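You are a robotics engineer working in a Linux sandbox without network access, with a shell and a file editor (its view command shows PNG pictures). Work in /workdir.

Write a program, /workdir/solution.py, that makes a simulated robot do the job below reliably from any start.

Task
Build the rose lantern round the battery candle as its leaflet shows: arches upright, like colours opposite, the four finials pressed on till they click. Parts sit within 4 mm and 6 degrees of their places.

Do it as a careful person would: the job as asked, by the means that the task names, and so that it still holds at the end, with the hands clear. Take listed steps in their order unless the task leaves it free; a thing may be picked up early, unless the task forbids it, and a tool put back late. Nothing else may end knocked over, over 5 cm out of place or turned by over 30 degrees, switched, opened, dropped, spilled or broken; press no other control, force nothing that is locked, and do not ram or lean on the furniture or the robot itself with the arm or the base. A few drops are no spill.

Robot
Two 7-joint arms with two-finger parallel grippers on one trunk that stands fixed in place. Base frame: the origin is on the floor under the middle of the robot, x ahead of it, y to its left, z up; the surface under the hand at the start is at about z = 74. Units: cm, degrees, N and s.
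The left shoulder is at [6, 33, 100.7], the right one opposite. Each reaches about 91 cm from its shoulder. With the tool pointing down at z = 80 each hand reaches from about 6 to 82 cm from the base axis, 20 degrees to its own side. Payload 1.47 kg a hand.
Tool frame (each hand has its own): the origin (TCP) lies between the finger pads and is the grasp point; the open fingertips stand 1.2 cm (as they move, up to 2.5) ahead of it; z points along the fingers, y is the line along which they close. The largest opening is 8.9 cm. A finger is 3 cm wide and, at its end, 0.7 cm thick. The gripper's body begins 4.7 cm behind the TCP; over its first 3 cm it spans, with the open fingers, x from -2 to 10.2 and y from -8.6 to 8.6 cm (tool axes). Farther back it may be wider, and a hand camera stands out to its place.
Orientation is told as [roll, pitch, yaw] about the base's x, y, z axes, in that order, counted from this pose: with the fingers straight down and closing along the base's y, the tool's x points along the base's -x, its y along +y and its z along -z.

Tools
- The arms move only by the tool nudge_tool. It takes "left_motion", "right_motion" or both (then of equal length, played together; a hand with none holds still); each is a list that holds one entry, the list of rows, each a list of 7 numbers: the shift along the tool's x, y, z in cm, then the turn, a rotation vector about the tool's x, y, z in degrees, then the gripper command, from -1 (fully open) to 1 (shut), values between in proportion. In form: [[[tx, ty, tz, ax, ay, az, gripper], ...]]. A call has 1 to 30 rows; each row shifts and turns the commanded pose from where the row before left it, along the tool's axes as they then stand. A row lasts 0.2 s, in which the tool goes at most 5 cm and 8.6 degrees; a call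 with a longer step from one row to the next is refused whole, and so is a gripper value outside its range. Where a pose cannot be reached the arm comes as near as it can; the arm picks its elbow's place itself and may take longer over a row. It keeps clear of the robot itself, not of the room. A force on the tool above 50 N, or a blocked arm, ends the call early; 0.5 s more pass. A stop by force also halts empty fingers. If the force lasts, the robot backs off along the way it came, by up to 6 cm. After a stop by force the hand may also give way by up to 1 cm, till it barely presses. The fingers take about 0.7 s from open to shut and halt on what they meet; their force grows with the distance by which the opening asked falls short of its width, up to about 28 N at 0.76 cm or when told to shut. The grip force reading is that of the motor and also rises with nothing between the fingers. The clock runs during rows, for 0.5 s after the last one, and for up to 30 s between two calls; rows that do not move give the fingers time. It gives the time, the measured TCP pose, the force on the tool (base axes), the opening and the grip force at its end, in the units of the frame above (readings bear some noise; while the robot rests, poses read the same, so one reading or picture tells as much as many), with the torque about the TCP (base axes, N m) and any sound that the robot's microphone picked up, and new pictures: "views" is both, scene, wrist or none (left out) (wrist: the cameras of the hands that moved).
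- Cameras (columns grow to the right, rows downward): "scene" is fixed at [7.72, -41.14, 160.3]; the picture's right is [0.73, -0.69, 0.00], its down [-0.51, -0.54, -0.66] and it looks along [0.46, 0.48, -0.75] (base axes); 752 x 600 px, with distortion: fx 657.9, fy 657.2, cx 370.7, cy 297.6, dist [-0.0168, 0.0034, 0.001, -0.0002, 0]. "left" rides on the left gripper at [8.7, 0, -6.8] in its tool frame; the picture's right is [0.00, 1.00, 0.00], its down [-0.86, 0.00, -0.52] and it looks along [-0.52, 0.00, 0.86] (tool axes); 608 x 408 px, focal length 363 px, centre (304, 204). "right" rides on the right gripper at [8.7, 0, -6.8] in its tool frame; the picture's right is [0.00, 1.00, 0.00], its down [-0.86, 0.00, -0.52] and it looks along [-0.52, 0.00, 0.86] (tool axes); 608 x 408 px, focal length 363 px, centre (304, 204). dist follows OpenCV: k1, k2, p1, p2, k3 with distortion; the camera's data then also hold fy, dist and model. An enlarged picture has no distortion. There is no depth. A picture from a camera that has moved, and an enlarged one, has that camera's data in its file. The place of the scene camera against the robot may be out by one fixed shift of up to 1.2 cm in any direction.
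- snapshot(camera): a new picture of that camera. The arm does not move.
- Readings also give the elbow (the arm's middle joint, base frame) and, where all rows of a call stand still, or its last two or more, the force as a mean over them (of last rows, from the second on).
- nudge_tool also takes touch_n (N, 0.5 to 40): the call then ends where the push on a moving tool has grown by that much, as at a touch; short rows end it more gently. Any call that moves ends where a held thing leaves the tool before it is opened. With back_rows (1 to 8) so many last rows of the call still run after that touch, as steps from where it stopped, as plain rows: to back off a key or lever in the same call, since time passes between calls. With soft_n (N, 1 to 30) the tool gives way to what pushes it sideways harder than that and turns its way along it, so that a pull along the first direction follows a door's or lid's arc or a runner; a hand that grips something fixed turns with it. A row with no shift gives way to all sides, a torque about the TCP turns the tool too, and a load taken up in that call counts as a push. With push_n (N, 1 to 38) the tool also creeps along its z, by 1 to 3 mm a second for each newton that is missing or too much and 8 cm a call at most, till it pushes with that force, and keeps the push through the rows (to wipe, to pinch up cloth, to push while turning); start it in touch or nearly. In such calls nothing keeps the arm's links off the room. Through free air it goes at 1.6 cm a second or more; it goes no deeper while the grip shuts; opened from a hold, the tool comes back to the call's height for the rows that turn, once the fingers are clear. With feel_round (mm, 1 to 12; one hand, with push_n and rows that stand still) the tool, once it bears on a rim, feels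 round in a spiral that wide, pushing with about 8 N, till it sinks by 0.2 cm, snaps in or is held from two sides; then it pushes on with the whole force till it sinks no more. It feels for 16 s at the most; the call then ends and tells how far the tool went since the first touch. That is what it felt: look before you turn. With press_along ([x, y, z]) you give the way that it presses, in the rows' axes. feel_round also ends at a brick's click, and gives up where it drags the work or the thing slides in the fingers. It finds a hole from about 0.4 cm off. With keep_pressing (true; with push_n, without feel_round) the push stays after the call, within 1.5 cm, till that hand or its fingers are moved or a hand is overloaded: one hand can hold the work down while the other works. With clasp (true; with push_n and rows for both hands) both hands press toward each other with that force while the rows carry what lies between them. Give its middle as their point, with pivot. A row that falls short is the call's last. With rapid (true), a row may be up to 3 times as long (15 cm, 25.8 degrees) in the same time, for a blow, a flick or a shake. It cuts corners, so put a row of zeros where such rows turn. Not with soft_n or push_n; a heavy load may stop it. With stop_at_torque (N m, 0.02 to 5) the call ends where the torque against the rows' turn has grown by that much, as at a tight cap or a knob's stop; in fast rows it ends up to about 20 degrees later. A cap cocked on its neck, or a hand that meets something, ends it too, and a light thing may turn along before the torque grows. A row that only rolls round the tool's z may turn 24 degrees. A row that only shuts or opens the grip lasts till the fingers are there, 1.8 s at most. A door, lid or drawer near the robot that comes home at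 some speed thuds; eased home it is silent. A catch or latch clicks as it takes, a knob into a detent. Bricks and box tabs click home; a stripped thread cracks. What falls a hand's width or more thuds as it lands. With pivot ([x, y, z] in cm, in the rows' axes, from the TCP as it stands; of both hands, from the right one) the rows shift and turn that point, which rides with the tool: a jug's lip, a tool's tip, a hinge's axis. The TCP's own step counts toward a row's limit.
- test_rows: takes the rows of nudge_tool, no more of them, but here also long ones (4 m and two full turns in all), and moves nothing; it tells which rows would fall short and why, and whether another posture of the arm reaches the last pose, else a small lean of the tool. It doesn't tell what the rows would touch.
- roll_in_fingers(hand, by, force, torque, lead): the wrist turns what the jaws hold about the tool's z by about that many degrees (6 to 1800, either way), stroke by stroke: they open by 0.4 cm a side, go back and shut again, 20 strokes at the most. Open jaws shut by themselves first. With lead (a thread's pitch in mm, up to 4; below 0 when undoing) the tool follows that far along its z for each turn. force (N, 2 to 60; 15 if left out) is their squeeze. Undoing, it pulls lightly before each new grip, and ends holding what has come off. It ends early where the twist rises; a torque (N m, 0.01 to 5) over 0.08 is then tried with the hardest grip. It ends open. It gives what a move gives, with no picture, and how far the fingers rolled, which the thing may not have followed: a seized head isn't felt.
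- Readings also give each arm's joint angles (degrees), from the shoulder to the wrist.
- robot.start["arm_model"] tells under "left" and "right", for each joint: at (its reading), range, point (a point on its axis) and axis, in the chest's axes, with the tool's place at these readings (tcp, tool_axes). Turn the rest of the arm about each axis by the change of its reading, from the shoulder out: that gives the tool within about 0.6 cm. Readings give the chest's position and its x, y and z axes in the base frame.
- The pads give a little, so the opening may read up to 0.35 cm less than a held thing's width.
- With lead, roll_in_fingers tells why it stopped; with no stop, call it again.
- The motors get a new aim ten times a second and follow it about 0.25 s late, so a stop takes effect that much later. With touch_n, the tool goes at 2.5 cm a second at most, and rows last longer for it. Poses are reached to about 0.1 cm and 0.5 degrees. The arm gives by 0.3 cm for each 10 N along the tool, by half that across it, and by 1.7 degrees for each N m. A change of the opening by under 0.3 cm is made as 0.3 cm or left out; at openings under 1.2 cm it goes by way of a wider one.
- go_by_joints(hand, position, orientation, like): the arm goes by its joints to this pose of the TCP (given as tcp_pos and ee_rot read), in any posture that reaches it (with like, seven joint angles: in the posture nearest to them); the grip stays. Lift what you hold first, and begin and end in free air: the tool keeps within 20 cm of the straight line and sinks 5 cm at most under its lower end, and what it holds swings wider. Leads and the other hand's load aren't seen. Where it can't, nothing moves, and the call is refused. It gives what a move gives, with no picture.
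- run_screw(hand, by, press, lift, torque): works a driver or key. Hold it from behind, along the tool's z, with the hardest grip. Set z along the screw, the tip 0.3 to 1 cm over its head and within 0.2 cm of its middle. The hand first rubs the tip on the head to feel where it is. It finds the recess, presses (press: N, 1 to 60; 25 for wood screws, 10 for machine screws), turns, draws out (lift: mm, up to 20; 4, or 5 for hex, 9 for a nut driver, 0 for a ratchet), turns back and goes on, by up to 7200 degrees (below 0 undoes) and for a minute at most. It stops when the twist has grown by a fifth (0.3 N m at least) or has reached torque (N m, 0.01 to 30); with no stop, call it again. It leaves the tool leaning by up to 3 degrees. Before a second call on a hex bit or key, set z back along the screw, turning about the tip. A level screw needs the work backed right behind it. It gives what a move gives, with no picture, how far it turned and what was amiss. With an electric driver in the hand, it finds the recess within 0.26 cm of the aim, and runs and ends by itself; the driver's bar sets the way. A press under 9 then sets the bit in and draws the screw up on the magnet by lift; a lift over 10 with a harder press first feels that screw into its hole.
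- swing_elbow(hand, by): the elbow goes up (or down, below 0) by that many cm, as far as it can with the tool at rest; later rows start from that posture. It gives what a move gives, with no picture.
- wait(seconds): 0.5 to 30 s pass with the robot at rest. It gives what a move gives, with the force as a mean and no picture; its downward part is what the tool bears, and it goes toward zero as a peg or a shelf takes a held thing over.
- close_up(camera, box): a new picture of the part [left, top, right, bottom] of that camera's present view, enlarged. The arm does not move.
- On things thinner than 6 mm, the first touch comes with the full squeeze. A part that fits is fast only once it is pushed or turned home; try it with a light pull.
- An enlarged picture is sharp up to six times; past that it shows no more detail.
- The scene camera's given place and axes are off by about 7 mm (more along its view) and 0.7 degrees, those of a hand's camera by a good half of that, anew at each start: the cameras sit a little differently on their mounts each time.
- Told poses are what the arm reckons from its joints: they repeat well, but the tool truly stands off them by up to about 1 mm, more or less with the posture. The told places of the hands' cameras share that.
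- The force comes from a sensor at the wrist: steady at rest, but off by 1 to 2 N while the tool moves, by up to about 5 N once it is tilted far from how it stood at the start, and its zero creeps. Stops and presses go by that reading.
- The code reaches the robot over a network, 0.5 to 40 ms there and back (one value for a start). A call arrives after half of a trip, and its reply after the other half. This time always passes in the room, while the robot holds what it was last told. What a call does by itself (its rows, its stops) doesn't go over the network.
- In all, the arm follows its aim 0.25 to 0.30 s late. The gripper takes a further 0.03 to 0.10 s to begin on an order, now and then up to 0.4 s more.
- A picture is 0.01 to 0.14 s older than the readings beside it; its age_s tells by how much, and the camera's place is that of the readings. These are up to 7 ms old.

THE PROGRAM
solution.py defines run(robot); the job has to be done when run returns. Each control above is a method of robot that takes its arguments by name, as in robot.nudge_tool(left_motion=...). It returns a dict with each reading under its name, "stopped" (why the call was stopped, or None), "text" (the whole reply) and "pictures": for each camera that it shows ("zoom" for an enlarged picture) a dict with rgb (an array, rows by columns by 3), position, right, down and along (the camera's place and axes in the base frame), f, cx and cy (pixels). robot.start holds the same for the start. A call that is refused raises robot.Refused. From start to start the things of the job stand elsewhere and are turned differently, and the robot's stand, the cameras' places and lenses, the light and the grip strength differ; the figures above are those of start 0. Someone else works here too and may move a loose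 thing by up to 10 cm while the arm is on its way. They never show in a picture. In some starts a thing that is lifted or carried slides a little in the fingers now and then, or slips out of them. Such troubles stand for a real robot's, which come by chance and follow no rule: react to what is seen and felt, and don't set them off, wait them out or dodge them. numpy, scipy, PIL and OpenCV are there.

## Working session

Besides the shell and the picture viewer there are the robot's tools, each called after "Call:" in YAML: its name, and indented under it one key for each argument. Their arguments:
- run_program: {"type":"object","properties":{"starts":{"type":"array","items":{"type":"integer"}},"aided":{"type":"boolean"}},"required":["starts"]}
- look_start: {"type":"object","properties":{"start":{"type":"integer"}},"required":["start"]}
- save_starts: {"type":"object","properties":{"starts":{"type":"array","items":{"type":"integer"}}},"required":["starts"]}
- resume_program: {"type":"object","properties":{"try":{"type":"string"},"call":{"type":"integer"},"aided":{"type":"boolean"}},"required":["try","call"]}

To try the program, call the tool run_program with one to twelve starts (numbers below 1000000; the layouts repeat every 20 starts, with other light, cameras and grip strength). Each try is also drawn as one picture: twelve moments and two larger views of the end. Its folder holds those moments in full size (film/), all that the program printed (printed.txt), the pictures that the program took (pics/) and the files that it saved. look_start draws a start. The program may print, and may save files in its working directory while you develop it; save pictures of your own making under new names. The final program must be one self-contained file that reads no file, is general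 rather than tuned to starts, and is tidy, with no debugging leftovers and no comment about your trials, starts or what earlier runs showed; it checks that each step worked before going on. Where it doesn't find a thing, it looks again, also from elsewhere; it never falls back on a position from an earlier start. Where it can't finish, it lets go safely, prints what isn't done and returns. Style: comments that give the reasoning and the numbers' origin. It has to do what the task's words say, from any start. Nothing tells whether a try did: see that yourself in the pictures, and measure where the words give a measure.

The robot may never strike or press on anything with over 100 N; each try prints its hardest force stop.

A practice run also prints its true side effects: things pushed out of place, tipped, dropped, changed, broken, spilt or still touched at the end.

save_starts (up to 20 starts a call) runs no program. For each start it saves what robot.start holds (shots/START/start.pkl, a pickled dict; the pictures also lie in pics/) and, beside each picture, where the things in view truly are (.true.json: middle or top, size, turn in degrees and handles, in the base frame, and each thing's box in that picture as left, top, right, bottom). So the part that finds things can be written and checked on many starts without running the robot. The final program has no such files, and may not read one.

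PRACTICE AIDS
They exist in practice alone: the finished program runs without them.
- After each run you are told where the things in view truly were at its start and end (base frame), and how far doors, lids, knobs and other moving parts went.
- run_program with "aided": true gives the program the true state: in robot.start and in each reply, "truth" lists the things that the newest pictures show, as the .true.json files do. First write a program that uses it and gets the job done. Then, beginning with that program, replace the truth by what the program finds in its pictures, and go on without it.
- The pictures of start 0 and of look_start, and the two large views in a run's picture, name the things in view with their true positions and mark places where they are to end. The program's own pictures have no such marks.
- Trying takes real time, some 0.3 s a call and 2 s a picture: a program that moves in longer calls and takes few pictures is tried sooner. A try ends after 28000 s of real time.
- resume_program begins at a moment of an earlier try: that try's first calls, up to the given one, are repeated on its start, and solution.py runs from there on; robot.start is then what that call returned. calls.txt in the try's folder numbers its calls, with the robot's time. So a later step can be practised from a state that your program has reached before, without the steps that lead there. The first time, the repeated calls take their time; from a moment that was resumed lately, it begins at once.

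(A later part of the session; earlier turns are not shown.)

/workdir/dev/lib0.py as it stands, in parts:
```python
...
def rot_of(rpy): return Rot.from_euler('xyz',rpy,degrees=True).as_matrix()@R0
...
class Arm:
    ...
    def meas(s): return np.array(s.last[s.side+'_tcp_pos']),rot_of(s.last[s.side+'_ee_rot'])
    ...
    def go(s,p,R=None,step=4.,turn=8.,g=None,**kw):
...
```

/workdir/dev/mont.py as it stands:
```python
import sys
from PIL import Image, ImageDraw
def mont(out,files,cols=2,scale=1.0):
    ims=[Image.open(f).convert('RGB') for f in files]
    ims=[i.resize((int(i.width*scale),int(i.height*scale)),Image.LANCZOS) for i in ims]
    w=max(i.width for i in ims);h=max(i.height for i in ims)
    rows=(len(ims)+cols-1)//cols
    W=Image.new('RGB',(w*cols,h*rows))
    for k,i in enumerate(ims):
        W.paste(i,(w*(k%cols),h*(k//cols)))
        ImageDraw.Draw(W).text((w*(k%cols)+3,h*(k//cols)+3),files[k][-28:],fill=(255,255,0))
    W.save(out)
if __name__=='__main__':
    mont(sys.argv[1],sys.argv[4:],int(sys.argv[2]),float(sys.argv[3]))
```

View /workdir/tmp/a.png

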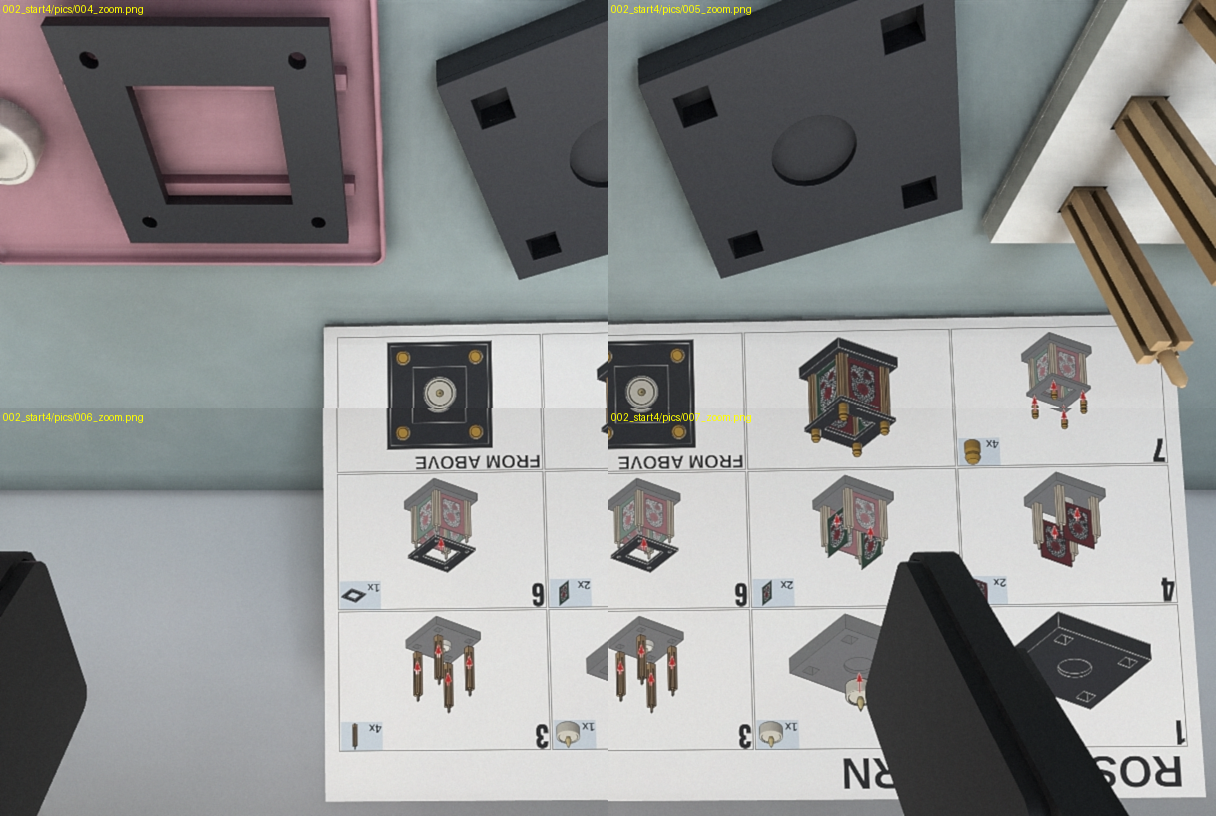

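View /workdir/tmp/b.png

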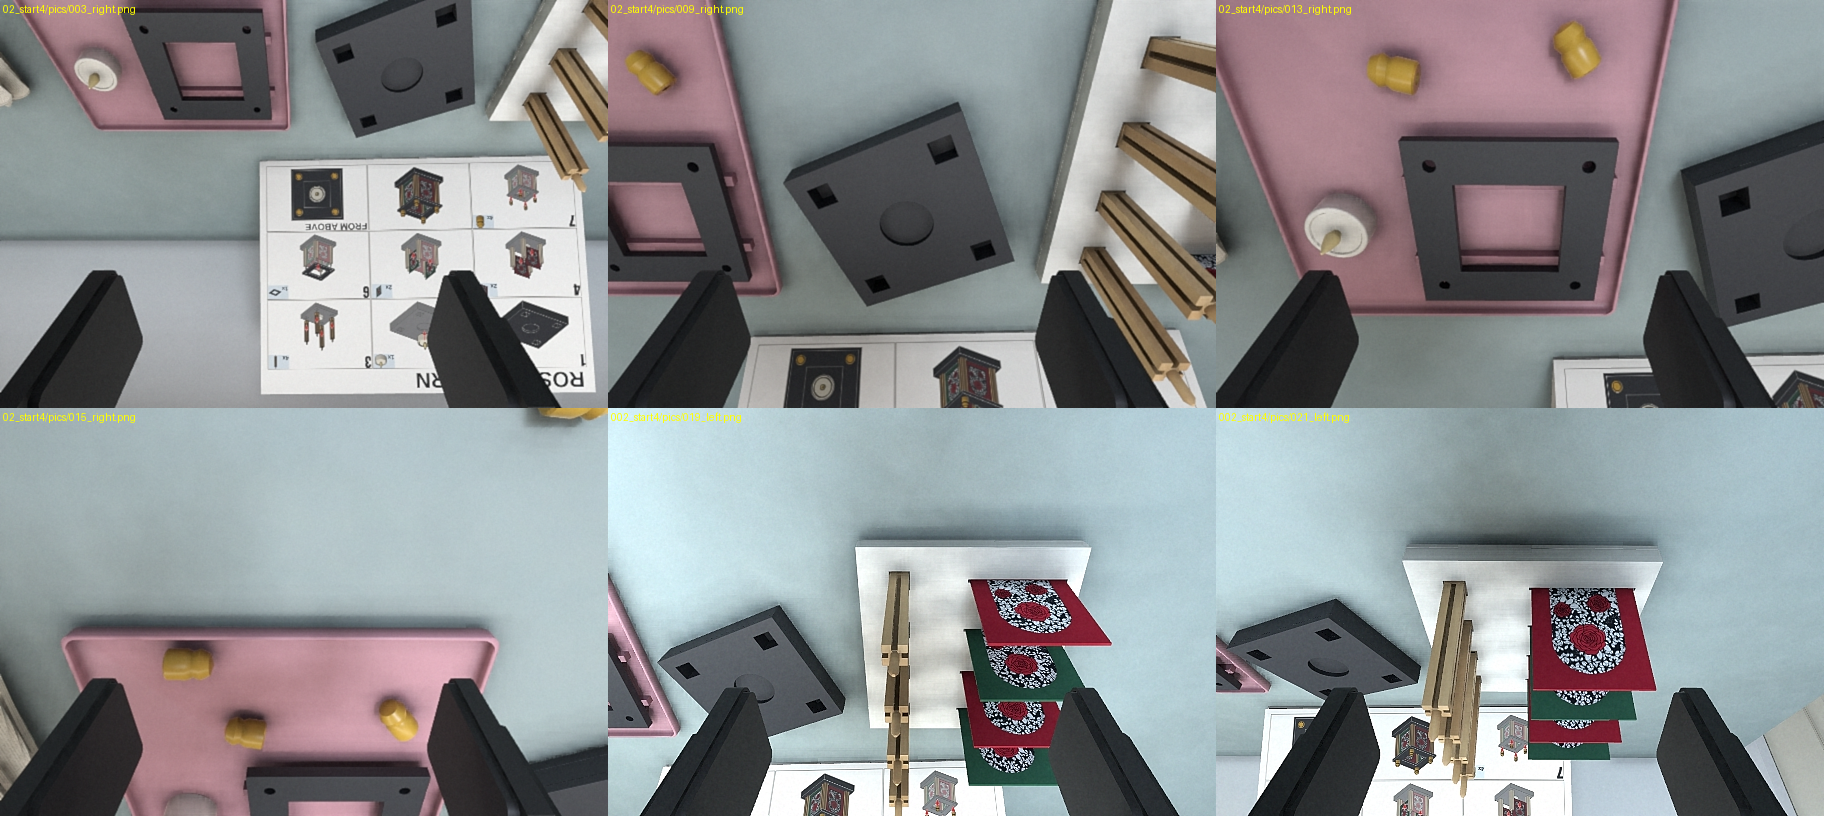

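```bash
cd /workdir; python3 -c "
import pickle
for i in range(20):
    d=pickle.load(open(f'shots/{i}/start.pkl','rb'))
    print(i,[(c,p['f'],p['cx'],p['cy'],p['rgb'].shape[:2],'dist' in p) for c,p in d['pictures'].items()],d['left_joint angles'][6],d['right_joint angles'][6],d['left_ee_rot'],d['right_ee_rot'])
"
cat >> dev/lib0.py <<'EOF'
CAM=np.array([8.7,0,-6.8]); ALONG=np.array([-0.518,0,0.855])
def tool_R(yaw,tilt=0):
    return Rot.from_euler('z',yaw,degrees=True).as_matrix()@rot_of([0,-tilt,0])
def view_pose(pt,dist,yaw,tilt):
    R=tool_R(yaw,tilt); return np.array(pt)-R@(CAM+ALONG*dist),R
def proj(pic,P):
    d=np.array(P)-pic['position']; z=d@pic['along']
    return np.stack([pic['cx']+pic['f']*(d@pic['right'])/z,pic['cy']+pic['f']*(d@pic['down'])/z],-1)
LOG=[]
def snap(A,tag,pt=None,k=None):
    o=A.r.snapshot(camera=A.side) if k is None else None
    if k is not None:
        p,R=A.meas(); d=R.T@(np.array(pt)-p)-CAM
        z=d@ALONG; u=304+362.6*d[1]/z; v=204+362.6*(d@np.array([-0.855,0,-0.518]))/z
        w,h=304/k,204/k; u=np.clip(u,w,608-w); v=np.clip(v,h,408-h)
        o=A.r.close_up(camera=A.side,box=[int(u-w),int(v-h),int(u+w),int(v+h)])
    pic=list(o['pictures'].values())[0]
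    pic=dict(pic); pic.update(tag=tag,side=A.side,tp=A.meas()[0],tR=A.meas()[1],w=A.last[A.side+'_gripper_width'],truth=o.get('truth'))
    LOG.append(pic); pickle.dump(LOG,open('log.pkl','wb'))
    return pic
EOF
cat dev/lib0.py > solution.py; cat >> solution.py <<'EOF'
def run(robot):
    r=robot
    L=Arm(r,'left'); Rr=Arm(r,'right')
    c=np.array([66.9,2.3,76.4])
    def look(A,tag,pt,dist,yaw,tilt,ks=(),full=True):
        p,R=view_pose(pt,dist,yaw,tilt)
        if np.linalg.norm(p-A.p)>8 or True:
            A.go([A.p[0],A.p[1],max(A.p[2],p[2],94)])
            A.go([p[0],p[1],A.p[2]],R)
        A.go(p,R)
        A.r.wait(seconds=0.5); A.last=A.r.wait(seconds=0.5)
        if full: snap(A,tag)
        for k in ks: snap(A,tag,pt,k)
    look(Rr,'plinth',c,24,0,0,[1.6])
    look(Rr,'plinth',c,24,-45,-10,[1.6])
    look(Rr,'plinth',c,26,-90,-20,[1.6])
    look(Rr,'plinth',c,28,10,20,[2])
    look(Rr,'plinth',c,21,0,-25,[])
    a=np.radians(-157+45*5)
    h=c+4.5*2**.5*np.array([np.cos(np.radians(-157-45)),np.sin(np.radians(-157-45)),0])
    snap(Rr,'hole',h,5)
    snap(Rr,'recess',c,3)
    look(Rr,'crown',[67,-16.8,76],22,0,-25,[])
    snap(Rr,'crownhole',[62.5,-21.3,76],5)
    look(Rr,'crown',[67,-16.8,76],26,-30,25,[1.6])
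    look(Rr,'candle',[67,-27.5,76],24,-60,20,[4])
    look(Rr,'finial',[39.7,-8.8,74.85],21,-5,-25,[6])
    look(Rr,'finial',[39.7,-8.8,74.85],22,-95,25,[6])
    look(Rr,'finial',[56.4,-13.5,75.2],22,-54,25,[6])
    Rr.go([45,-30,100],tool_R(0))
    look(L,'post',[55,17,86],20,0,-25,[6])
    look(L,'post',[55,17,86],20,0,30,[5])
    look(L,'post',[55,17,86],22,45,20,[5])
    look(L,'post',[55,17,76],30,0,10,[6])
    look(L,'panel',[55,27,80],24,0,25,[2])
    look(L,'panel',[65,27,80],28,160,0,[])
    for g in (-.5,0,.5,.8,1):
        L.go(L.p,g=g); L.last=r.wait(seconds=1); snap(L,'fingers')
EOF
```

```text
0 [('scene', 657.9, 370.7, 297.6, (600, 752), True), ('right', 362.6, 304.0, 204.0, (408, 608), False), ('left', 362.6, 304.0, 204.0, (408, 608), False)] 138.0 -153.4 [0.0, -0.1, 0.0] [0.0, 0.0, 0.0]
1 [('scene', 793.7, 370.7, 297.6, (600, 752), True), ('right', 362.6, 304.0, 204.0, (408, 608), False), ('left', 362.6, 304.0, 204.0, (408, 608), False)] -145.1 -138.2 [0.0, -0.1, 0.1] [0.2, 0.0, 0.0]
2 [('scene', 793.7, 370.7, 297.6, (600, 752), True), ('right', 362.6, 304.0, 204.0, (408, 608), False), ('left', 362.6, 304.0, 204.0, (408, 608), False)] -151.8 -159.5 [0.0, 0.1, 0.1] [0.0, 0.0, 0.0]
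3 [('scene', 793.7, 370.7, 297.6, (600, 752), True), ('right', 362.6, 304.0, 204.0, (408, 608), False), ('left', 362.6, 304.0, 204.0, (408, 608), False)] 139.4 -136.3 [0.0, -0.1, 0.0] [0.0, 0.0, 0.0]
4 [('scene', 793.7, 370.7, 297.6, (600, 752), True), ('right', 362.6, 304.0, 204.0, (408, 608), False), ('left', 362.6, 304.0, 204.0, (408, 608), False)] 133.6 -141.5 [-0.1, 0.1, -0.1] [0.0, 0.1, -0.1]
5 [('scene', 793.7, 370.7, 297.6, (600, 752), True), ('right', 362.6, 304.0, 204.0, (408, 608), False), ('left', 362.6, 304.0, 204.0, (408, 608), False)] -145.9 -155.1 [0.0, -0.1, 0.0] [0.0, 0.0, -0.1]
6 [('scene', 639.9, 370.7, 297.6, (600, 752), True), ('right', 362.6, 304.0, 204.0, (408, 608), False), ('left', 362.6, 304.0, 204.0, (408, 608), False)] -147.9 -138.7 [0.0, 0.0, 0.0] [0.0, 0.0, 0.0]
7 [('scene', 793.7, 370.7, 297.6, (600, 752), True), ('right', 362.6, 304.0, 204.0, (408, 608), False), ('left', 362.6, 304.0, 204.0, (408, 608), False)] -145.1 -139.2 [0.0, -0.1, 0.1] [0.0, -0.1, -0.1]
8 [('scene', 793.7, 370.7, 297.6, (600, 752), True), ('right', 362.6, 304.0, 204.0, (408, 608), False), ('left', 362.6, 304.0, 204.0, (408, 608), False)] 133.5 -139.1 [0.0, 0.0, 0.1] [0.0, 0.0, 0.0]
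9 [('scene', 793.7, 370.7, 297.6, (600, 752), True), ('right', 362.6, 304.0, 204.0, (408, 608), False), ('left', 362.6, 304.0, 204.0, (408, 608), False)] 138.0 160.2 [0.1, 0.2, -0.2] [0.0, 0.0, 0.0]
10 [('scene', 609.6, 370.7, 297.6, (600, 752), True), ('right', 362.6, 304.0, 204.0, (408, 608), False), ('left', 362.6, 304.0, 204.0, (408, 608), False)] -148.4 -141.7 [0.0, 0.1, 0.0] [0.0, 0.1, 0.0]
11 [('scene', 747.0, 370.7, 297.6, (600, 752), True), ('right', 362.6, 304.0, 204.0, (408, 608), False), ('left', 362.6, 304.0, 204.0, (408, 608), False)] -151.2 -140.0 [-0.1, 0.0, 0.1] [0.1, -0.1, -0.1]
12 [('scene', 793.7, 370.7, 297.6, (600, 752), True), ('right', 362.6, 304.0, 204.0, (408, 608), False), ('left', 362.6, 304.0, 204.0, (408, 608), False)] 134.3 -139.9 [0.0, 0.0, 0.0] [-0.1, 0.0, 0.2]
13 [('scene', 645.9, 370.7, 297.6, (600, 752), True), ('right', 362.6, 304.0, 204.0, (408, 608), False), ('left', 362.6, 304.0, 204.0, (408, 608), False)] -138.5 -139.3 [0.1, 0.0, -0.1] [0.0, -0.1, 0.2]
14 [('scene', 793.7, 370.7, 297.6, (600, 752), True), ('right', 362.6, 304.0, 204.0, (408, 608), False), ('left', 362.6, 304.0, 204.0, (408, 608), False)] -156.0 -139.8 [-0.1, 0.0, 0.2] [0.3, 0.1, -0.2]
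15 [('scene', 793.7, 370.7, 297.6, (600, 752), True), ('right', 362.6, 304.0, 204.0, (408, 608), False), ('left', 362.6, 304.0, 204.0, (408, 608), False)] 138.6 -135.0 [0.1, 0.1, -0.2] [0.1, 0.0, 0.0]
16 [('scene', 793.7, 370.7, 297.6, (600, 752), True), ('right', 362.6, 304.0, 204.0, (408, 608), False), ('left', 362.6, 304.0, 204.0, (408, 608), False)] -149.8 -152.8 [0.0, 0.0, 0.1] [0.0, 0.0, 0.0]
17 [('scene', 793.7, 370.7, 297.6, (600, 752), True), ('right', 362.6, 304.0, 204.0, (408, 608), False), ('left', 362.6, 304.0, 204.0, (408, 608), False)] 133.7 -139.2 [0.0, -0.1, 0.1] [-0.1, -0.1, 0.0]
18 [('scene', 757.5, 370.7, 297.6, (600, 752), True), ('right', 362.6, 304.0, 204.0, (408, 608), False), ('left', 362.6, 304.0, 204.0, (408, 608), False)] -156.3 -138.4 [0.0, 0.0, 0.1] [0.0, 0.0, 0.1]
19 [('scene', 793.7, 370.7, 297.6, (600, 752), True), ('right', 362.6, 304.0, 204.0, (408, 608), False), ('left', 362.6, 304.0, 204.0, (408, 608), False)] -147.1 -139.7 [0.0, 0.0, 0.1] [0.0, -0.1, 0.0]
```

Call:
run_program:
  starts: [4]

```text
start 4: the program ran to its end; ended at 127 s after 135 calls; force stops 1, the hardest at 50 N; side effects: none; picture: runs/003_start4/film.png
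truly, at the start (base frame, cm): lantern plinth middle [66.9, 2.3, 75.2], turned -157.0 degrees; grooved post middle [55.0, 17.0, 81.3], turned -90.0 degrees; red window panel middle [55.2, 27.0, 79.5], turned -90.0 degrees; grooved post middle [60.0, 17.0, 81.3], turned -90.0 degrees; green window panel middle [60.2, 27.0, 79.5], turned -90.0 degrees; grooved post middle [65.0, 17.0, 81.3], turned -90.0 degrees; red window panel middle [65.2, 27.0, 79.5], turned -90.0 degrees; grooved post middle [70.0, 17.0, 81.3], turned -90.0 degrees; green window panel middle [70.2, 27.0, 79.5], turned -90.0 degrees; lantern crown middle [67.0, -16.8, 75.6], turned -90.0 degrees; battery candle middle [67.0, -27.5, 76.3], turned -90.0 degrees; finial middle [39.7, -8.8, 74.8], turned 85.0 degrees; finial middle [57.6, -22.7, 75.2], turned -13.0 degrees; finial middle [52.3, -25.2, 75.2], turned 0.0 degrees; finial middle [56.4, -13.5, 75.2], turned -54.0 degrees; lantern parts tray middle [63.0, -20.3, 74.6], turned -90.0 degrees
truly, at the end (base frame, cm): lantern plinth middle [66.9, 2.3, 75.2], turned -157.0 degrees; grooved post middle [55.0, 17.0, 81.3], turned -90.0 degrees; red window panel middle [55.2, 27.0, 79.5], turned -90.0 degrees; grooved post middle [60.0, 17.0, 81.3], turned -90.0 degrees; green window panel middle [60.2, 27.0, 79.5], turned -90.0 degrees; grooved post middle [65.0, 17.0, 81.3], turned -90.0 degrees; red window panel middle [65.2, 27.0, 79.5], turned -90.0 degrees; grooved post middle [70.0, 17.0, 81.3], turned -90.0 degrees; green window panel middle [70.2, 27.0, 79.5], turned -90.0 degrees; lantern crown middle [67.0, -16.8, 75.6], turned -90.0 degrees; battery candle middle [67.0, -27.5, 76.3], turned -90.0 degrees; finial middle [39.7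, -8.8, 74.8], turned 85.0 degrees; finial middle [57.6, -22.7, 75.2], turned -13.0 degrees; finial middle [52.3, -25.2, 75.2], turned 0.0 degrees; finial middle [56.4, -13.5, 75.2], turned -54.0 degrees; panel rack middle [62.5, 23.0, 75.0], turned -90.0 degrees
.8  0.2] None [0.3, -0.2, 0.2] 8.88 [-71.0, -103.2, 61.8, 142.9, 91.8, 91.1, 149.8]
left go [50.3  12.3  96.36] -> [48.7  16.04 96.12] rot err [10.2 -5.8 21.7] None [0.0, 0.1, 0.1] 8.88 [-83.7, -115.7, 52.9, 131.6, 91.0, 108.0, 175.6]
left go [50.3  12.3  96.36] -> [48.7  16.04 96.12] rot err [10.3 -5.7 21.8] None [-0.1, 0.1, 0.3] 8.88 [-83.8, -115.5, 52.9, 131.5, 91.0, 108.1, 175.4]
left go [50.3  12.3  96.36] -> [48.7  16.04 96.12] rot err [10.3 -5.7 21.8] None [-0.2, 0.1, -0.1] 8.88 [-83.8, -115.5, 52.9, 131.5, 91.0, 108.1, 175.4]
left go [44.99 17.   96.36] -> [45.78 22.49 95.96] rot err [ 2.1 -6.  24.3] None [0.2, -0.1, -0.1] 8.88 [-80.8, -89.4, 59.1, 137.0, 78.8, 100.4, 116.5]
left go [44.99 17.   93.38] -> [46.05 22.6  92.97] rot err [ 1.9 -5.9 24. ] None [0.3, 0.2, -0.1] 8.88 [-79.9, -92.0, 63.3, 139.4, 83.0, 99.0, 116.5]
left go [44.99 17.   94.  ] -> [46.06 22.56 93.57] rot err [ 1.9 -6.  24.1] None [0.0, -0.2, 0.2] 8.88 [-80.1, -91.5, 62.4, 139.0, 82.2, 99.3, 116.5]
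left go [45.82 27.   94.  ] -> [50.78 31.36 94.27] rot err [ 8.1 -5.9 22.9] None [-0.2, -0.3, 0.0] 8.88 [-92.0, -85.6, 65.1, 144.0, 96.6, 92.8, 99.5]
left go [45.82 27.   90.86] -> [51.16 31.4  91.13] rot err [ 8.  -5.8 22.9] None [0.3, 0.0, 0.1] 8.88 [-91.4, -86.8, 70.4, 145.5, 101.4, 90.5, 98.6]
left go [45.82 27.   97.14] -> [50.5 31.3 97.4] rot err [ 8.  -5.8 22.9] None [0.0, 0.0, -0.2] 8.88 [-92.9, -84.3, 60.2, 141.7, 92.2, 95.1, 100.6]
left go [70.45 25.01 97.14] -> [58.47 26.91 98.13] rot err [ 31.4   0.8 121.5] None [0.2, 0.3, 0.0] 8.88 [-97.8, -88.2, 64.7, 122.2, 89.2, 89.1, 175.4]
left go [70.45 25.01 97.14] -> [58.45 26.91 98.13] rot err [ 31.4   0.8 121.5] None [0.0, 0.2, 0.1] 8.88 [-97.8, -88.2, 64.7, 122.2, 89.3, 89.0, 175.3]
left go [70.45 25.01 97.14] -> [58.45 26.9  98.14] rot err [ 31.4   0.8 121.6] None [0.0, 0.1, -0.1] 6.68 [-97.8, -88.2, 64.7, 122.2, 89.3, 89.0, 175.3]
left go [70.45 25.01 97.14] -> [58.45 26.9  98.14] rot err [ 31.4   0.8 121.6] None [0.3, 0.1, 0.4] 4.4 [-97.8, -88.2, 64.7, 122.2, 89.3, 89.0, 175.3]
left go [70.45 25.01 97.14] -> [58.45 26.91 98.14] rot err [ 31.4   0.8 121.6] None [0.2, 0.0, 0.2] 2.2 [-97.8, -88.2, 64.7, 122.2, 89.3, 89.0, 175.3]
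left go [70.45 25.01 97.14] -> [58.45 26.91 98.14] rot err [ 31.4   0.8 121.6] None [0.1, 0.1, 0.1] 0.8 [-97.8, -88.2, 64.7, 122.2, 89.3, 89.0, 175.3]
left go [70.45 25.01 97.14] -> [58.45 26.91 98.13] rot err [ 31.4   0.8 121.6] None [0.2, -0.1, 0.1] 0.0 [-97.8, -88.2, 64.7, 122.2, 89.3, 89.0, 175.3]
```

```bash
cd /workdir; cat runs/003_start4/printed.txt | cut -c1-200 | head -50; ls runs/003_start4 runs/003_start4/pics | head -80 | tr '\n' ' '
```

```text
right go [ 43.9  -14.79 102.63] -> [ 43.89 -14.79 102.63] rot err [0. 0. 0.] None [-0.1, 0.0, -0.1] 8.88 [83.3, -18.6, -50.6, 118.6, -14.9, 74.1, -141.5]
right go [ 63.17   2.3  102.63] -> [ 62.86   1.92 102.73] rot err [-0.1 -0.1  0.1] None [0.1, 0.0, 0.1] 8.88 [39.0, 58.4, -40.2, 21.4, 34.7, 104.4, -155.0]
right go [63.17  2.3  90.12] -> [62.81  1.89 90.08] rot err [0.1 0.1 0.1] None [0.1, -0.1, -0.2] 8.88 [57.0, 53.2, -47.7, 62.1, 37.1, 78.8, -164.7]
right go [63.17  2.3  94.  ] -> [62.81  1.91 93.98] rot err [0.1 0.1 0.1] None [0.4, 0.1, -0.6] 8.88 [55.0, 51.6, -47.2, 57.0, 35.3, 83.9, -163.1]
right go [65.99  3.21 94.  ] -> [64.79  2.52 94.02] rot err [  0.9  -2.4 -11.2] None [0.3, -0.1, 0.1] 8.88 [34.6, 67.0, -38.2, 19.5, 41.8, 100.6, -122.6]
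right go [65.99  3.21 90.56] -> [64.83  2.54 90.78] rot err [  1.   -2.2 -11.4] None [0.2, 0.5, 1.1] 8.88 [41.6, 61.1, -38.2, 39.0, 39.4, 90.8, -127.9]
right go [65.99  3.21 94.  ] -> [64.74  2.48 93.84] rot err [  1.   -2.3 -11.2] None [0.3, -0.4, 0.4] 8.88 [36.4, 64.2, -35.9, 25.7, 38.6, 98.1, -123.9]
right go [66.9  1.5 94. ] -> [65.97  0.99 93.87] rot err [  1.7  -1.2 -11.3] None [0.2, -0.3, 0.1] 8.88 [47.2, 49.0, -42.9, 62.3, 50.6, 78.5, -95.8]
right go [66.9   1.5  92.53] -> [66.05  0.97 92.5 ] rot err [  1.7  -1.1 -11.3] None [0.0, -0.2, 0.2] 8.88 [47.3, 49.4, -42.3, 63.7, 50.8, 76.8, -96.8]
right go [66.9  1.5 94. ] -> [66.02  0.94 93.92] rot err [  1.8  -1.2 -11.3] None [0.1, -0.2, -0.1] 8.88 [46.9, 48.8, -42.3, 62.2, 50.1, 78.4, -95.8]
right go [55.76  0.33 94.  ] -> [55.38 -2.39 93.58] rot err [ -2.7  -2.  -11.1] None [0.1, 0.0, 0.1] 8.88 [79.1, 14.7, -47.9, 117.6, 9.0, 31.5, -174.3]
right go [55.76  0.33 90.52] -> [55.48 -2.34 90.2 ] rot err [ -2.7  -2.  -11.1] None [0.0, -0.3, 0.2] 8.88 [70.9, 17.0, -39.1, 119.4, 9.4, 26.4, -174.2]
right go [55.76  0.33 94.  ] -> [55.29 -2.31 93.54] rot err [ -2.6  -2.  -11.2] None [0.0, -0.1, -0.1] 8.88 [69.8, 12.6, -38.0, 117.8, 3.2, 31.1, -170.1]
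right go [69.64  2.3  94.  ] -> [63.54  0.61 93.91] rot err [  4.5 -18.9 -14.1] None [0.0, 0.2, 0.2] 8.88 [38.2, 56.9, -24.3, 36.8, 20.6, 94.9, -170.9]
right go [69.64  2.3  87.43] -> [65.59  1.07 87.69] rot err [  4.6 -19.  -14.2] None [0.1, -0.2, 0.0] 8.88 [34.2, 68.3, -21.5, 25.3, 20.5, 94.0, -169.7]
right go [69.64  2.3  94.  ] -> [63.63  0.57 93.81] rot err [  4.6 -18.9 -14.1] None [0.0, -0.1, -0.9] 8.88 [37.9, 57.2, -24.0, 36.4, 20.4, 95.0, -170.8]
right go [ 69.63 -16.8   94.  ] -> [ 68.49 -17.91  94.13] rot err [  4.4 -19.  -14.1] None [0.2, 0.0, -0.1] 8.88 [4.4, 45.4, 18.0, 55.8, -12.9, 86.5, -175.4]
right go [ 69.63 -16.8   88.02] -> [ 70.35 -17.44  88.36] rot err [  4.4 -18.8 -14.4] None [0.1, -0.3, -0.3] 8.88 [5.3, 52.4, 17.3, 53.1, -13.9, 82.3, -175.4]
right go [ 69.63 -16.8   94.  ] -> [ 68.51 -17.9   94.03] rot err [  4.4 -18.9 -14.3] None [0.1, -0.4, 0.8] 8.88 [4.1, 45.4, 18.3, 56.1, -13.0, 86.2, -175.4]
right go [ 57.61 -11.38  94.  ] -> [ 56.14 -15.58  90.07] rot err [-16.7 -15.3  -8.8] None [-0.1, -0.3, 0.2] 8.88 [14.1, 3.8, 3.7, 134.3, -85.1, 14.4, -65.7]
right go [ 57.61 -11.38  87.97] -> [ 58.14 -15.08  84.47] rot err [-16.6 -15.3  -8.8] None [0.0, -0.1, 0.2] 8.88 [14.4, 15.1, 3.6, 127.6, -102.2, 15.3, -48.5]
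right go [ 57.61 -11.38  94.  ] -> [ 56.04 -15.59  89.99] rot err [-16.5 -15.   -8.9] None [0.1, -0.2, 0.2] 8.88 [14.1, 3.7, 3.8, 134.6, -84.5, 14.5, -66.3]
right go [ 62.9 -20.4  94. ] -> [ 63.23 -23.01  91.84] rot err [-21.5  -7.4  -8. ] None [-0.1, 0.0, -0.1] 8.88 [8.2, 10.2, 3.6, 123.0, -45.8, 23.1, -81.6]
right go [ 62.9  -20.4   87.62] -> [ 65.32 -22.57  85.84] rot err [-21.6  -7.6  -8.1] None [-0.1, 0.1, -0.1] 8.88 [10.6, 20.6, -0.2, 118.4, -56.4, 18.3, -70.9]
right go [ 62.9 -20.4  94. ] -> [ 63.3  -22.99  91.82] rot err [-21.6  -7.6  -8.1] None [-0.1, 0.1, 0.1] 8.88 [7.7, 10.4, 4.1, 122.9, -46.4, 23.1, -81.2]
right go [42.43 -9.04 94.  ] -> [ 41.7  -17.02  85.06] rot err [  3.  -18.8 -14.8] None [0.2, -0.1, -0.1] 8.88 [6.1, -0.8, 17.0, 137.7, 3.5, 48.7, -169.5]
right go [42.43 -9.04 85.88] -> [ 44.24 -16.44  77.47] rot err [  2.9 -18.7 -14.7] None [0.1, -0.1, 0.1] 8.88 [6.5, 14.2, 15.8, 134.9, -2.5, 37.1, -165.9]
right go [42.43 -9.04 94.  ] -> [ 41.59 -17.07  85.15] rot err [  2.9 -18.8 -14.7] None [0.0, -0.1, -0.2] 8.88 [5.4, -1.2, 17.6, 137.9, 3.7, 48.7, -169.6]
right go [40.36 -1.31 94.  ] -> [ 37.73 -10.17  84.29] rot err [-23.2   3.7  -5.5] None [0.3, 0.1, -0.2] 8.88 [-3.6, -0.8, 52.6, 142.6, -41.6, 47.7, -15.6]
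right go [40.36 -1.31 84.6 ] -> [40.06 -9.57 77.06] rot err [-22.1   3.4  -5.8] stopped in row 3 (right hand): the force on the tool passed its limit at 50 N (the readings are from after the stop); th
right go [40.06 -9.57 94.  ] -> [39.92 -9.59 93.87] rot err [-0.3  0.1  0. ] None [-0.1, -0.1, -0.1] 8.88 [-3.0, -12.4, 49.5, 134.3, -24.3, 56.9, -35.9]
right go [51.98 -7.42 94.  ] -> [51.89 -7.36 93.99] rot err [-0.4 -0.3  0.1] None [0.0, 0.0, 0.0] 8.88 [-3.1, 17.8, 47.2, 107.2, -41.2, 69.5, -65.0]
right go [51.98 -7.42 84.95] -> [51.92 -7.47 84.98] rot err [-0.3 -0.3  0.2] None [-0.3, -0.1, 0.4] 8.88 [-1.0, 26.7, 44.1, 111.7, -51.1, 62.4, -55.2]
right go [ 45. -30. 100.] -> [ 44.83 -29.98 100.12] rot err [ 0.2 -0.8 -0.1] None [0.2, 0.2, 0.3] 8.88 [4.6, -17.2, -0.1, 129.1, -0.3, 67.4, -175.4]
left go [ 34.62  60.94 106.82] -> [ 34.63  60.95 106.84] rot err [0. 0. 0.] None [-0.2, 0.2, 0.1] 8.88 [-53.5, -15.4, 7.9, 116.0, 2.1, 79.3, 133.6]
left go [ 57.85  17.   106.82] -> [ 57.09  18.19 106.71] rot err [-0.4 -0.9 -0.1] None [-0.5, 0.1, -0.3] 8.88 [-148.0, -64.6, 71.3, 31.3, 88.9, 145.2, 175.1]
left go [57.85 17.   96.04] -> [57.24 18.31 95.99] rot err [-0.1 -0.9 -0.1] None [-0.5, 0.2, -0.2] 8.88 [-131.9, -81.3, 66.0, 62.2, 84.2, 138.1, 159.3]
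left go [57.85 17.   96.04] -> [57.24 18.26 95.99] rot err [-0.2 -0.9 -0.1] None [-0.5, 0.1, -0.3] 8.88 [-131.9, -81.3, 66.0, 62.1, 84.1, 138.1, 159.3]
left go [48.41 17.   96.04] -> [47.81 18.25 95.76] rot err [ 0.1 -0.9  0.1] None [0.0, -0.1, 0.2] 8.88 [-73.4, -108.4, 60.6, 143.4, 94.8, 95.8, 150.2]
left go [48.41 17.   94.09] -> [47.87 18.29 93.86] rot err [ 0.  -0.8  0.2] None [0.0, 0.0, 0.2] 8.88 [-70.1, -106.8, 65.1, 144.8, 95.9, 91.5, 150.4]
left go [48.41 17.   96.36] -> [47.78 18.24 96.07] rot err [ 0.  -0.8  0.2] None [0.3, -0.2, 0.2] 8.88 [-71.0, -103.2, 61.8, 142.9, 91.8, 91.1, 149.8]
left go [50.3  12.3  96.36] -> [48.7  16.04 96.12] rot err [10.2 -5.8 21.7] None [0.0, 0.1, 0.1] 8.88 [-83.7, -115.7, 52.9, 131.6, 91.0, 108.0, 175.6]
left go [50.3  12.3  96.36] -> [48.7  16.04 96.12] rot err [10.3 -5.7 21.8] None [-0.1, 0.1, 0.3] 8.88 [-83.8, -115.5, 52.9, 131.5, 91.0, 108.1, 175.4]
left go [50.3  12.3  96.36] -> [48.7  16.04 96.12] rot err [10.3 -5.7 21.8] None [-0.2, 0.1, -0.1] 8.88 [-83.8, -115.5, 52.9, 131.5, 91.0, 108.1, 175.4]
left go [44.99 17.   96.36] -> [45.78 22.49 95.96] rot err [ 2.1 -6.  24.3] None [0.2, -0.1, -0.1] 8.88 [-80.8, -89.4, 59.1, 137.0, 78.8, 100.4, 116.5]
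left go [44.99 17.   93.38] -> [46.05 22.6  92.97] rot err [ 1.9 -5.9 24. ] None [0.3, 0.2, -0.1] 8.88 [-79.9, -92.0, 63.3, 139.4, 83.0, 99.0, 116.5]
left go [44.99 17.   94.  ] -> [46.06 22.56 93.57] rot err [ 1.9 -6.  24.1] None [0.0, -0.2, 0.2] 8.88 [-80.1, -91.5, 62.4, 139.0, 82.2, 99.3, 116.5]
left go [45.82 27.   94.  ] -> [50.78 31.36 94.27] rot err [ 8.1 -5.9 22.9] None [-0.2, -0.3, 0.0] 8.88 [-92.0, -85.6, 65.1, 144.0, 96.6, 92.8, 99.5]
left go [45.82 27.   90.86] -> [51.16 31.4  91.13] rot err [ 8.  -5.8 22.9] None [0.3, 0.0, 0.1] 8.88 [-91.4, -86.8, 70.4, 145.5, 101.4, 90.5, 98.6]
left go [45.82 27.   97.14] -> [50.5 31.3 97.4] rot err [ 8.  -5.8 22.9] None [0.0, 0.0, -0.2] 8.88 [-92.9, -84.3, 60.2, 141.7, 92.2, 95.1, 100.6]
runs/003_start4: calls.txt film film.png log.pkl pics printed.txt solution.py  runs/003_start4/pics: 000_left.json 000_left.png 000_right.json 000_right.png 000_scene.json 000_scene.png 007_right.json 007_right.png 008_zoom.json 008_zoom.png 015_right.json 015_right.png 016_zoom.json 016_zoom.png 023_right.json 023_right.png 024_zoom.json 024_zoom.png 031_right.json 031_right.png 032_zoom.json 032_zoom.png 039_right.json 039_right.png 040_zoom.json 040_zoom.png 041_zoom.json 041_zoom.png 048_right.json 048_right.png 049_zoom.json 049_zoom.png 056_right.json 056_right.png 057_zoom.json 057_zoom.png 064_right.json 064_right.png 065_zoom.json 065_zoom.png 073_right.json 073_right.png 074_zoom.json 074_zoom.png 081_right.json 081_right.png 082_zoom.json 082_zoom.png 089_right.json 089_right.png 090_zoom.json 090_zoom.png 099_left.json 099_left.png 100_zoom.json 100_zoom.png 107_left.json 107_left.png 108_zoom.json 108_zoom.png 115_left.json 115_left.png 116_zoom.json 116_zoom.png 123_left.json 123_left.png 124_zoom.json 124_zoom.png 131_left.json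 131_left.png 
```

```bash
cd /workdir; P=runs/003_start4/pics; python3 dev/mont.py tmp/a.png 3 1 $P/008_zoom.png $P/040_zoom.png $P/049_zoom.png $P/065_zoom.png $P/090_zoom.png $P/100_zoom.png $P/108_zoom.png $P/124_zoom.png $P/131_left.png; python3 dev/mont.py tmp/b.png 3 1 $(ls $P/*_left.png | tail -6)
```

```text
(no output)
```

View /workdir/tmp/a.png

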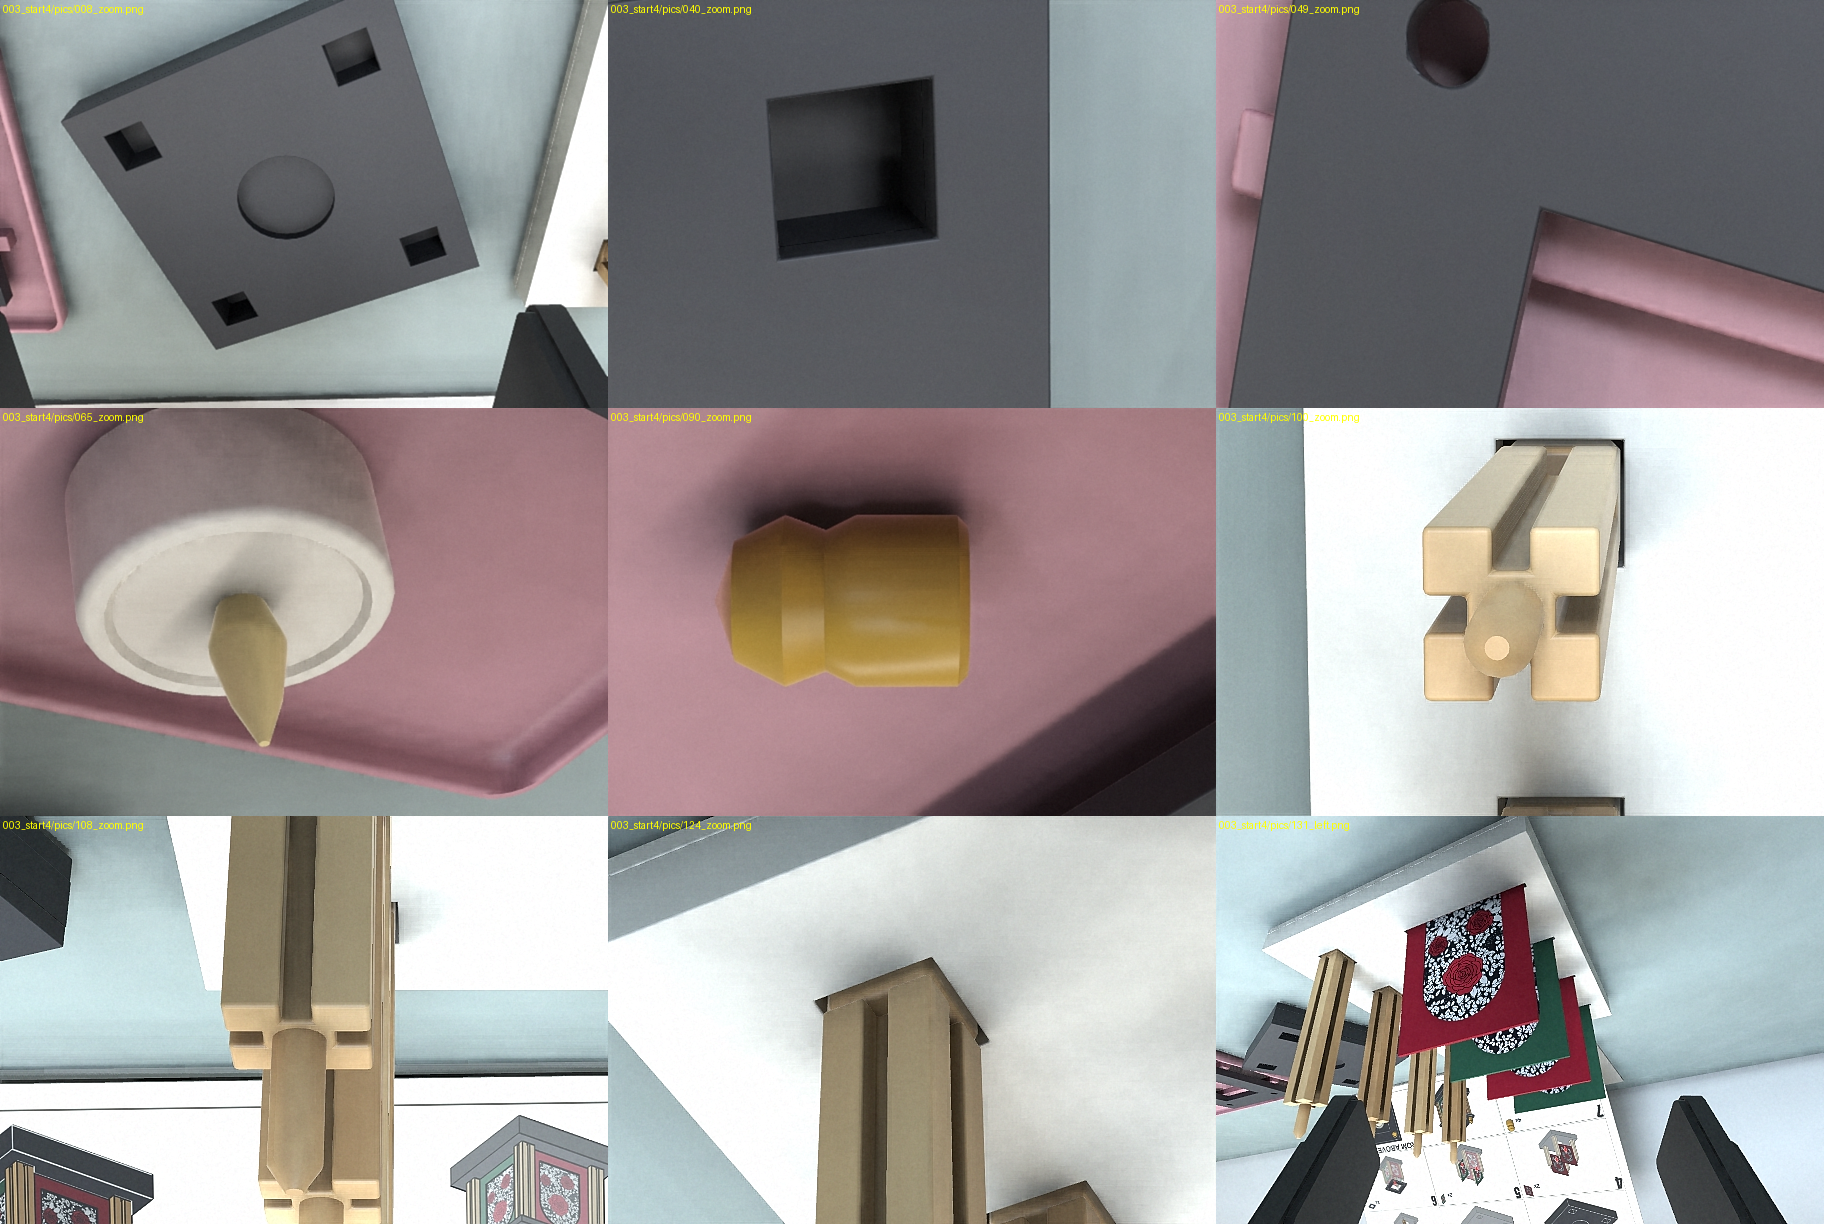

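View /workdir/runs/003_start4/film.png

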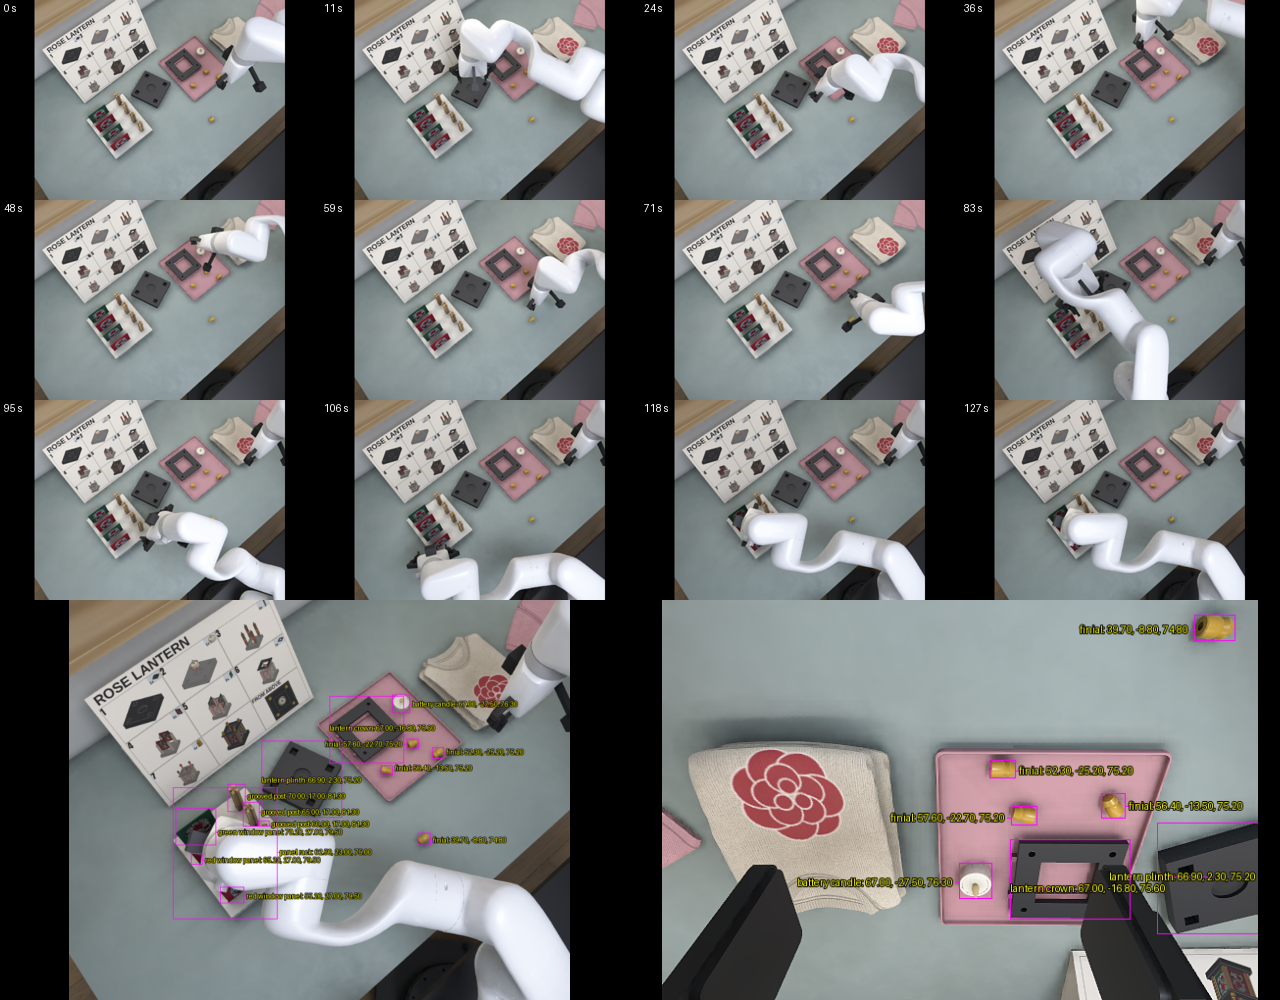

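```bash
cd /workdir; cat > dev/kin.py <<'EOF'
import numpy as np, cv2, pickle
from scipy.spatial.transform import Rotation as Rot
R0=np.diag([-1.,1.,-1.])
def rot_of(rpy): return Rot.from_euler('xyz',rpy,degrees=True).as_matrix()@R0
def rpy_of(R): return Rot.from_matrix(R@R0.T).as_euler('xyz',degrees=True)
def tool_R(yaw,tilt=0):
    """tilt>0: camera side raised (fingers point toward the camera's side)"""
    return Rot.from_euler('z',yaw,degrees=True).as_matrix()@rot_of([0,tilt,0])
class Kin:
    def __init__(s,start,side):
        m=start['arm_model'][side]; C=np.array(start['chest axes']).T; o=np.array(start['chest position'])
        s.q0=np.radians(m['at']); s.lim=np.radians(m['range'])
        s.pt=np.array(m['point'])@C.T+o; s.ax=np.array(m['axis'])@C.T; s.ax/=np.linalg.norm(s.ax,axis=1)[:,None]
        s.tcp=C@m['tcp']+o; s.R=C@np.array(m['tool_axes']).T
        s.K=np.array([np.cross(np.eye(3),a) for a in s.ax])
    def fk(s,q):
        n=len(q); R=np.tile(np.eye(3),(n,1,1)); t=np.zeros((n,3)); P=[];A=[]
        for i in range(7):
            P.append(R@s.pt[i]+t); A.append(R@s.ax[i])
            d=(q[:,i]-s.q0[i])[:,None,None]
            Ri=np.eye(3)+np.sin(d)*s.K[i]+(1-np.cos(d))*(s.K[i]@s.K[i])
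            R=R@Ri; t=P[-1]-R@s.pt[i]
        return R@s.tcp+t,R@s.R,np.stack(P,1),np.stack(A,1)
EOF
python3 - <<'EOF'
import sys; sys.path.insert(0,'dev')
from kin import *
st=pickle.load(open('shots/4/start.pkl','rb'))
np.set_printoptions(precision=2,suppress=True)
for side,q,p in (('right',[39.0, 58.4, -40.2, 21.4, 34.7, 104.4, -155.0],[62.86,1.92,102.73]),('left',[-83.7, -115.7, 52.9, 131.6, 91.0, 108.0, 175.6],[48.7,16.04,96.12])):
    k=Kin(st,side); t,R,P,A=k.fk(np.radians([q])); print(t,p,rpy_of(R[0]))
    t,R,P,A=k.fk(np.radians([[0,0,0,90,0,90,0]])); print(t,rpy_of(R[0]));print(P[0],A[0])
EOF
```

```text
[[ 62.84   2.   102.72]] [62.86, 1.92, 102.73] [ 0.14 -0.05 -0.03]
[[ 53.11 -32.95 113.07]] [  -0.01   -0.   -179.97]
[[  6.01 -32.98 100.7 ]
 [  6.01 -32.98 100.7 ]
 [  6.01 -32.98 130.  ]
 [ 11.26 -32.97 130.  ]
 [ 45.52 -32.96 137.75]
 [ 45.52 -32.96 137.75]
 [ 53.11 -32.95 128.05]] [[ 0.  0.  1.]
 [-0.  1.  0.]
 [ 0.  0.  1.]
 [-0.  1. -0.]
 [ 1.  0. -0.]
 [-0.  1.  0.]
 [-0.  0. -1.]]
[[48.69 16.09 96.09]] [48.7, 16.04, 96.12] [ -0.98 -26.18  21.5 ]
[[ 53.08  33.04 113.07]] [   0.      0.01 -179.98]
[[  5.99  33.02 100.7 ]
 [  5.99  33.02 100.7 ]
 [  5.99  33.03 130.  ]
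 [ 11.24  33.02 130.  ]
 [ 45.49  33.04 137.75]
 [ 45.49  33.04 137.75]
 [ 53.08  33.04 128.05]] [[ 0.  0. -1.]
 [-0.  1.  0.]
 [ 0. -0. -1.]
 [-0.  1. -0.]
 [-1. -0. -0.]
 [-0.  1. -0.]
 [-0.  0.  1.]]
```

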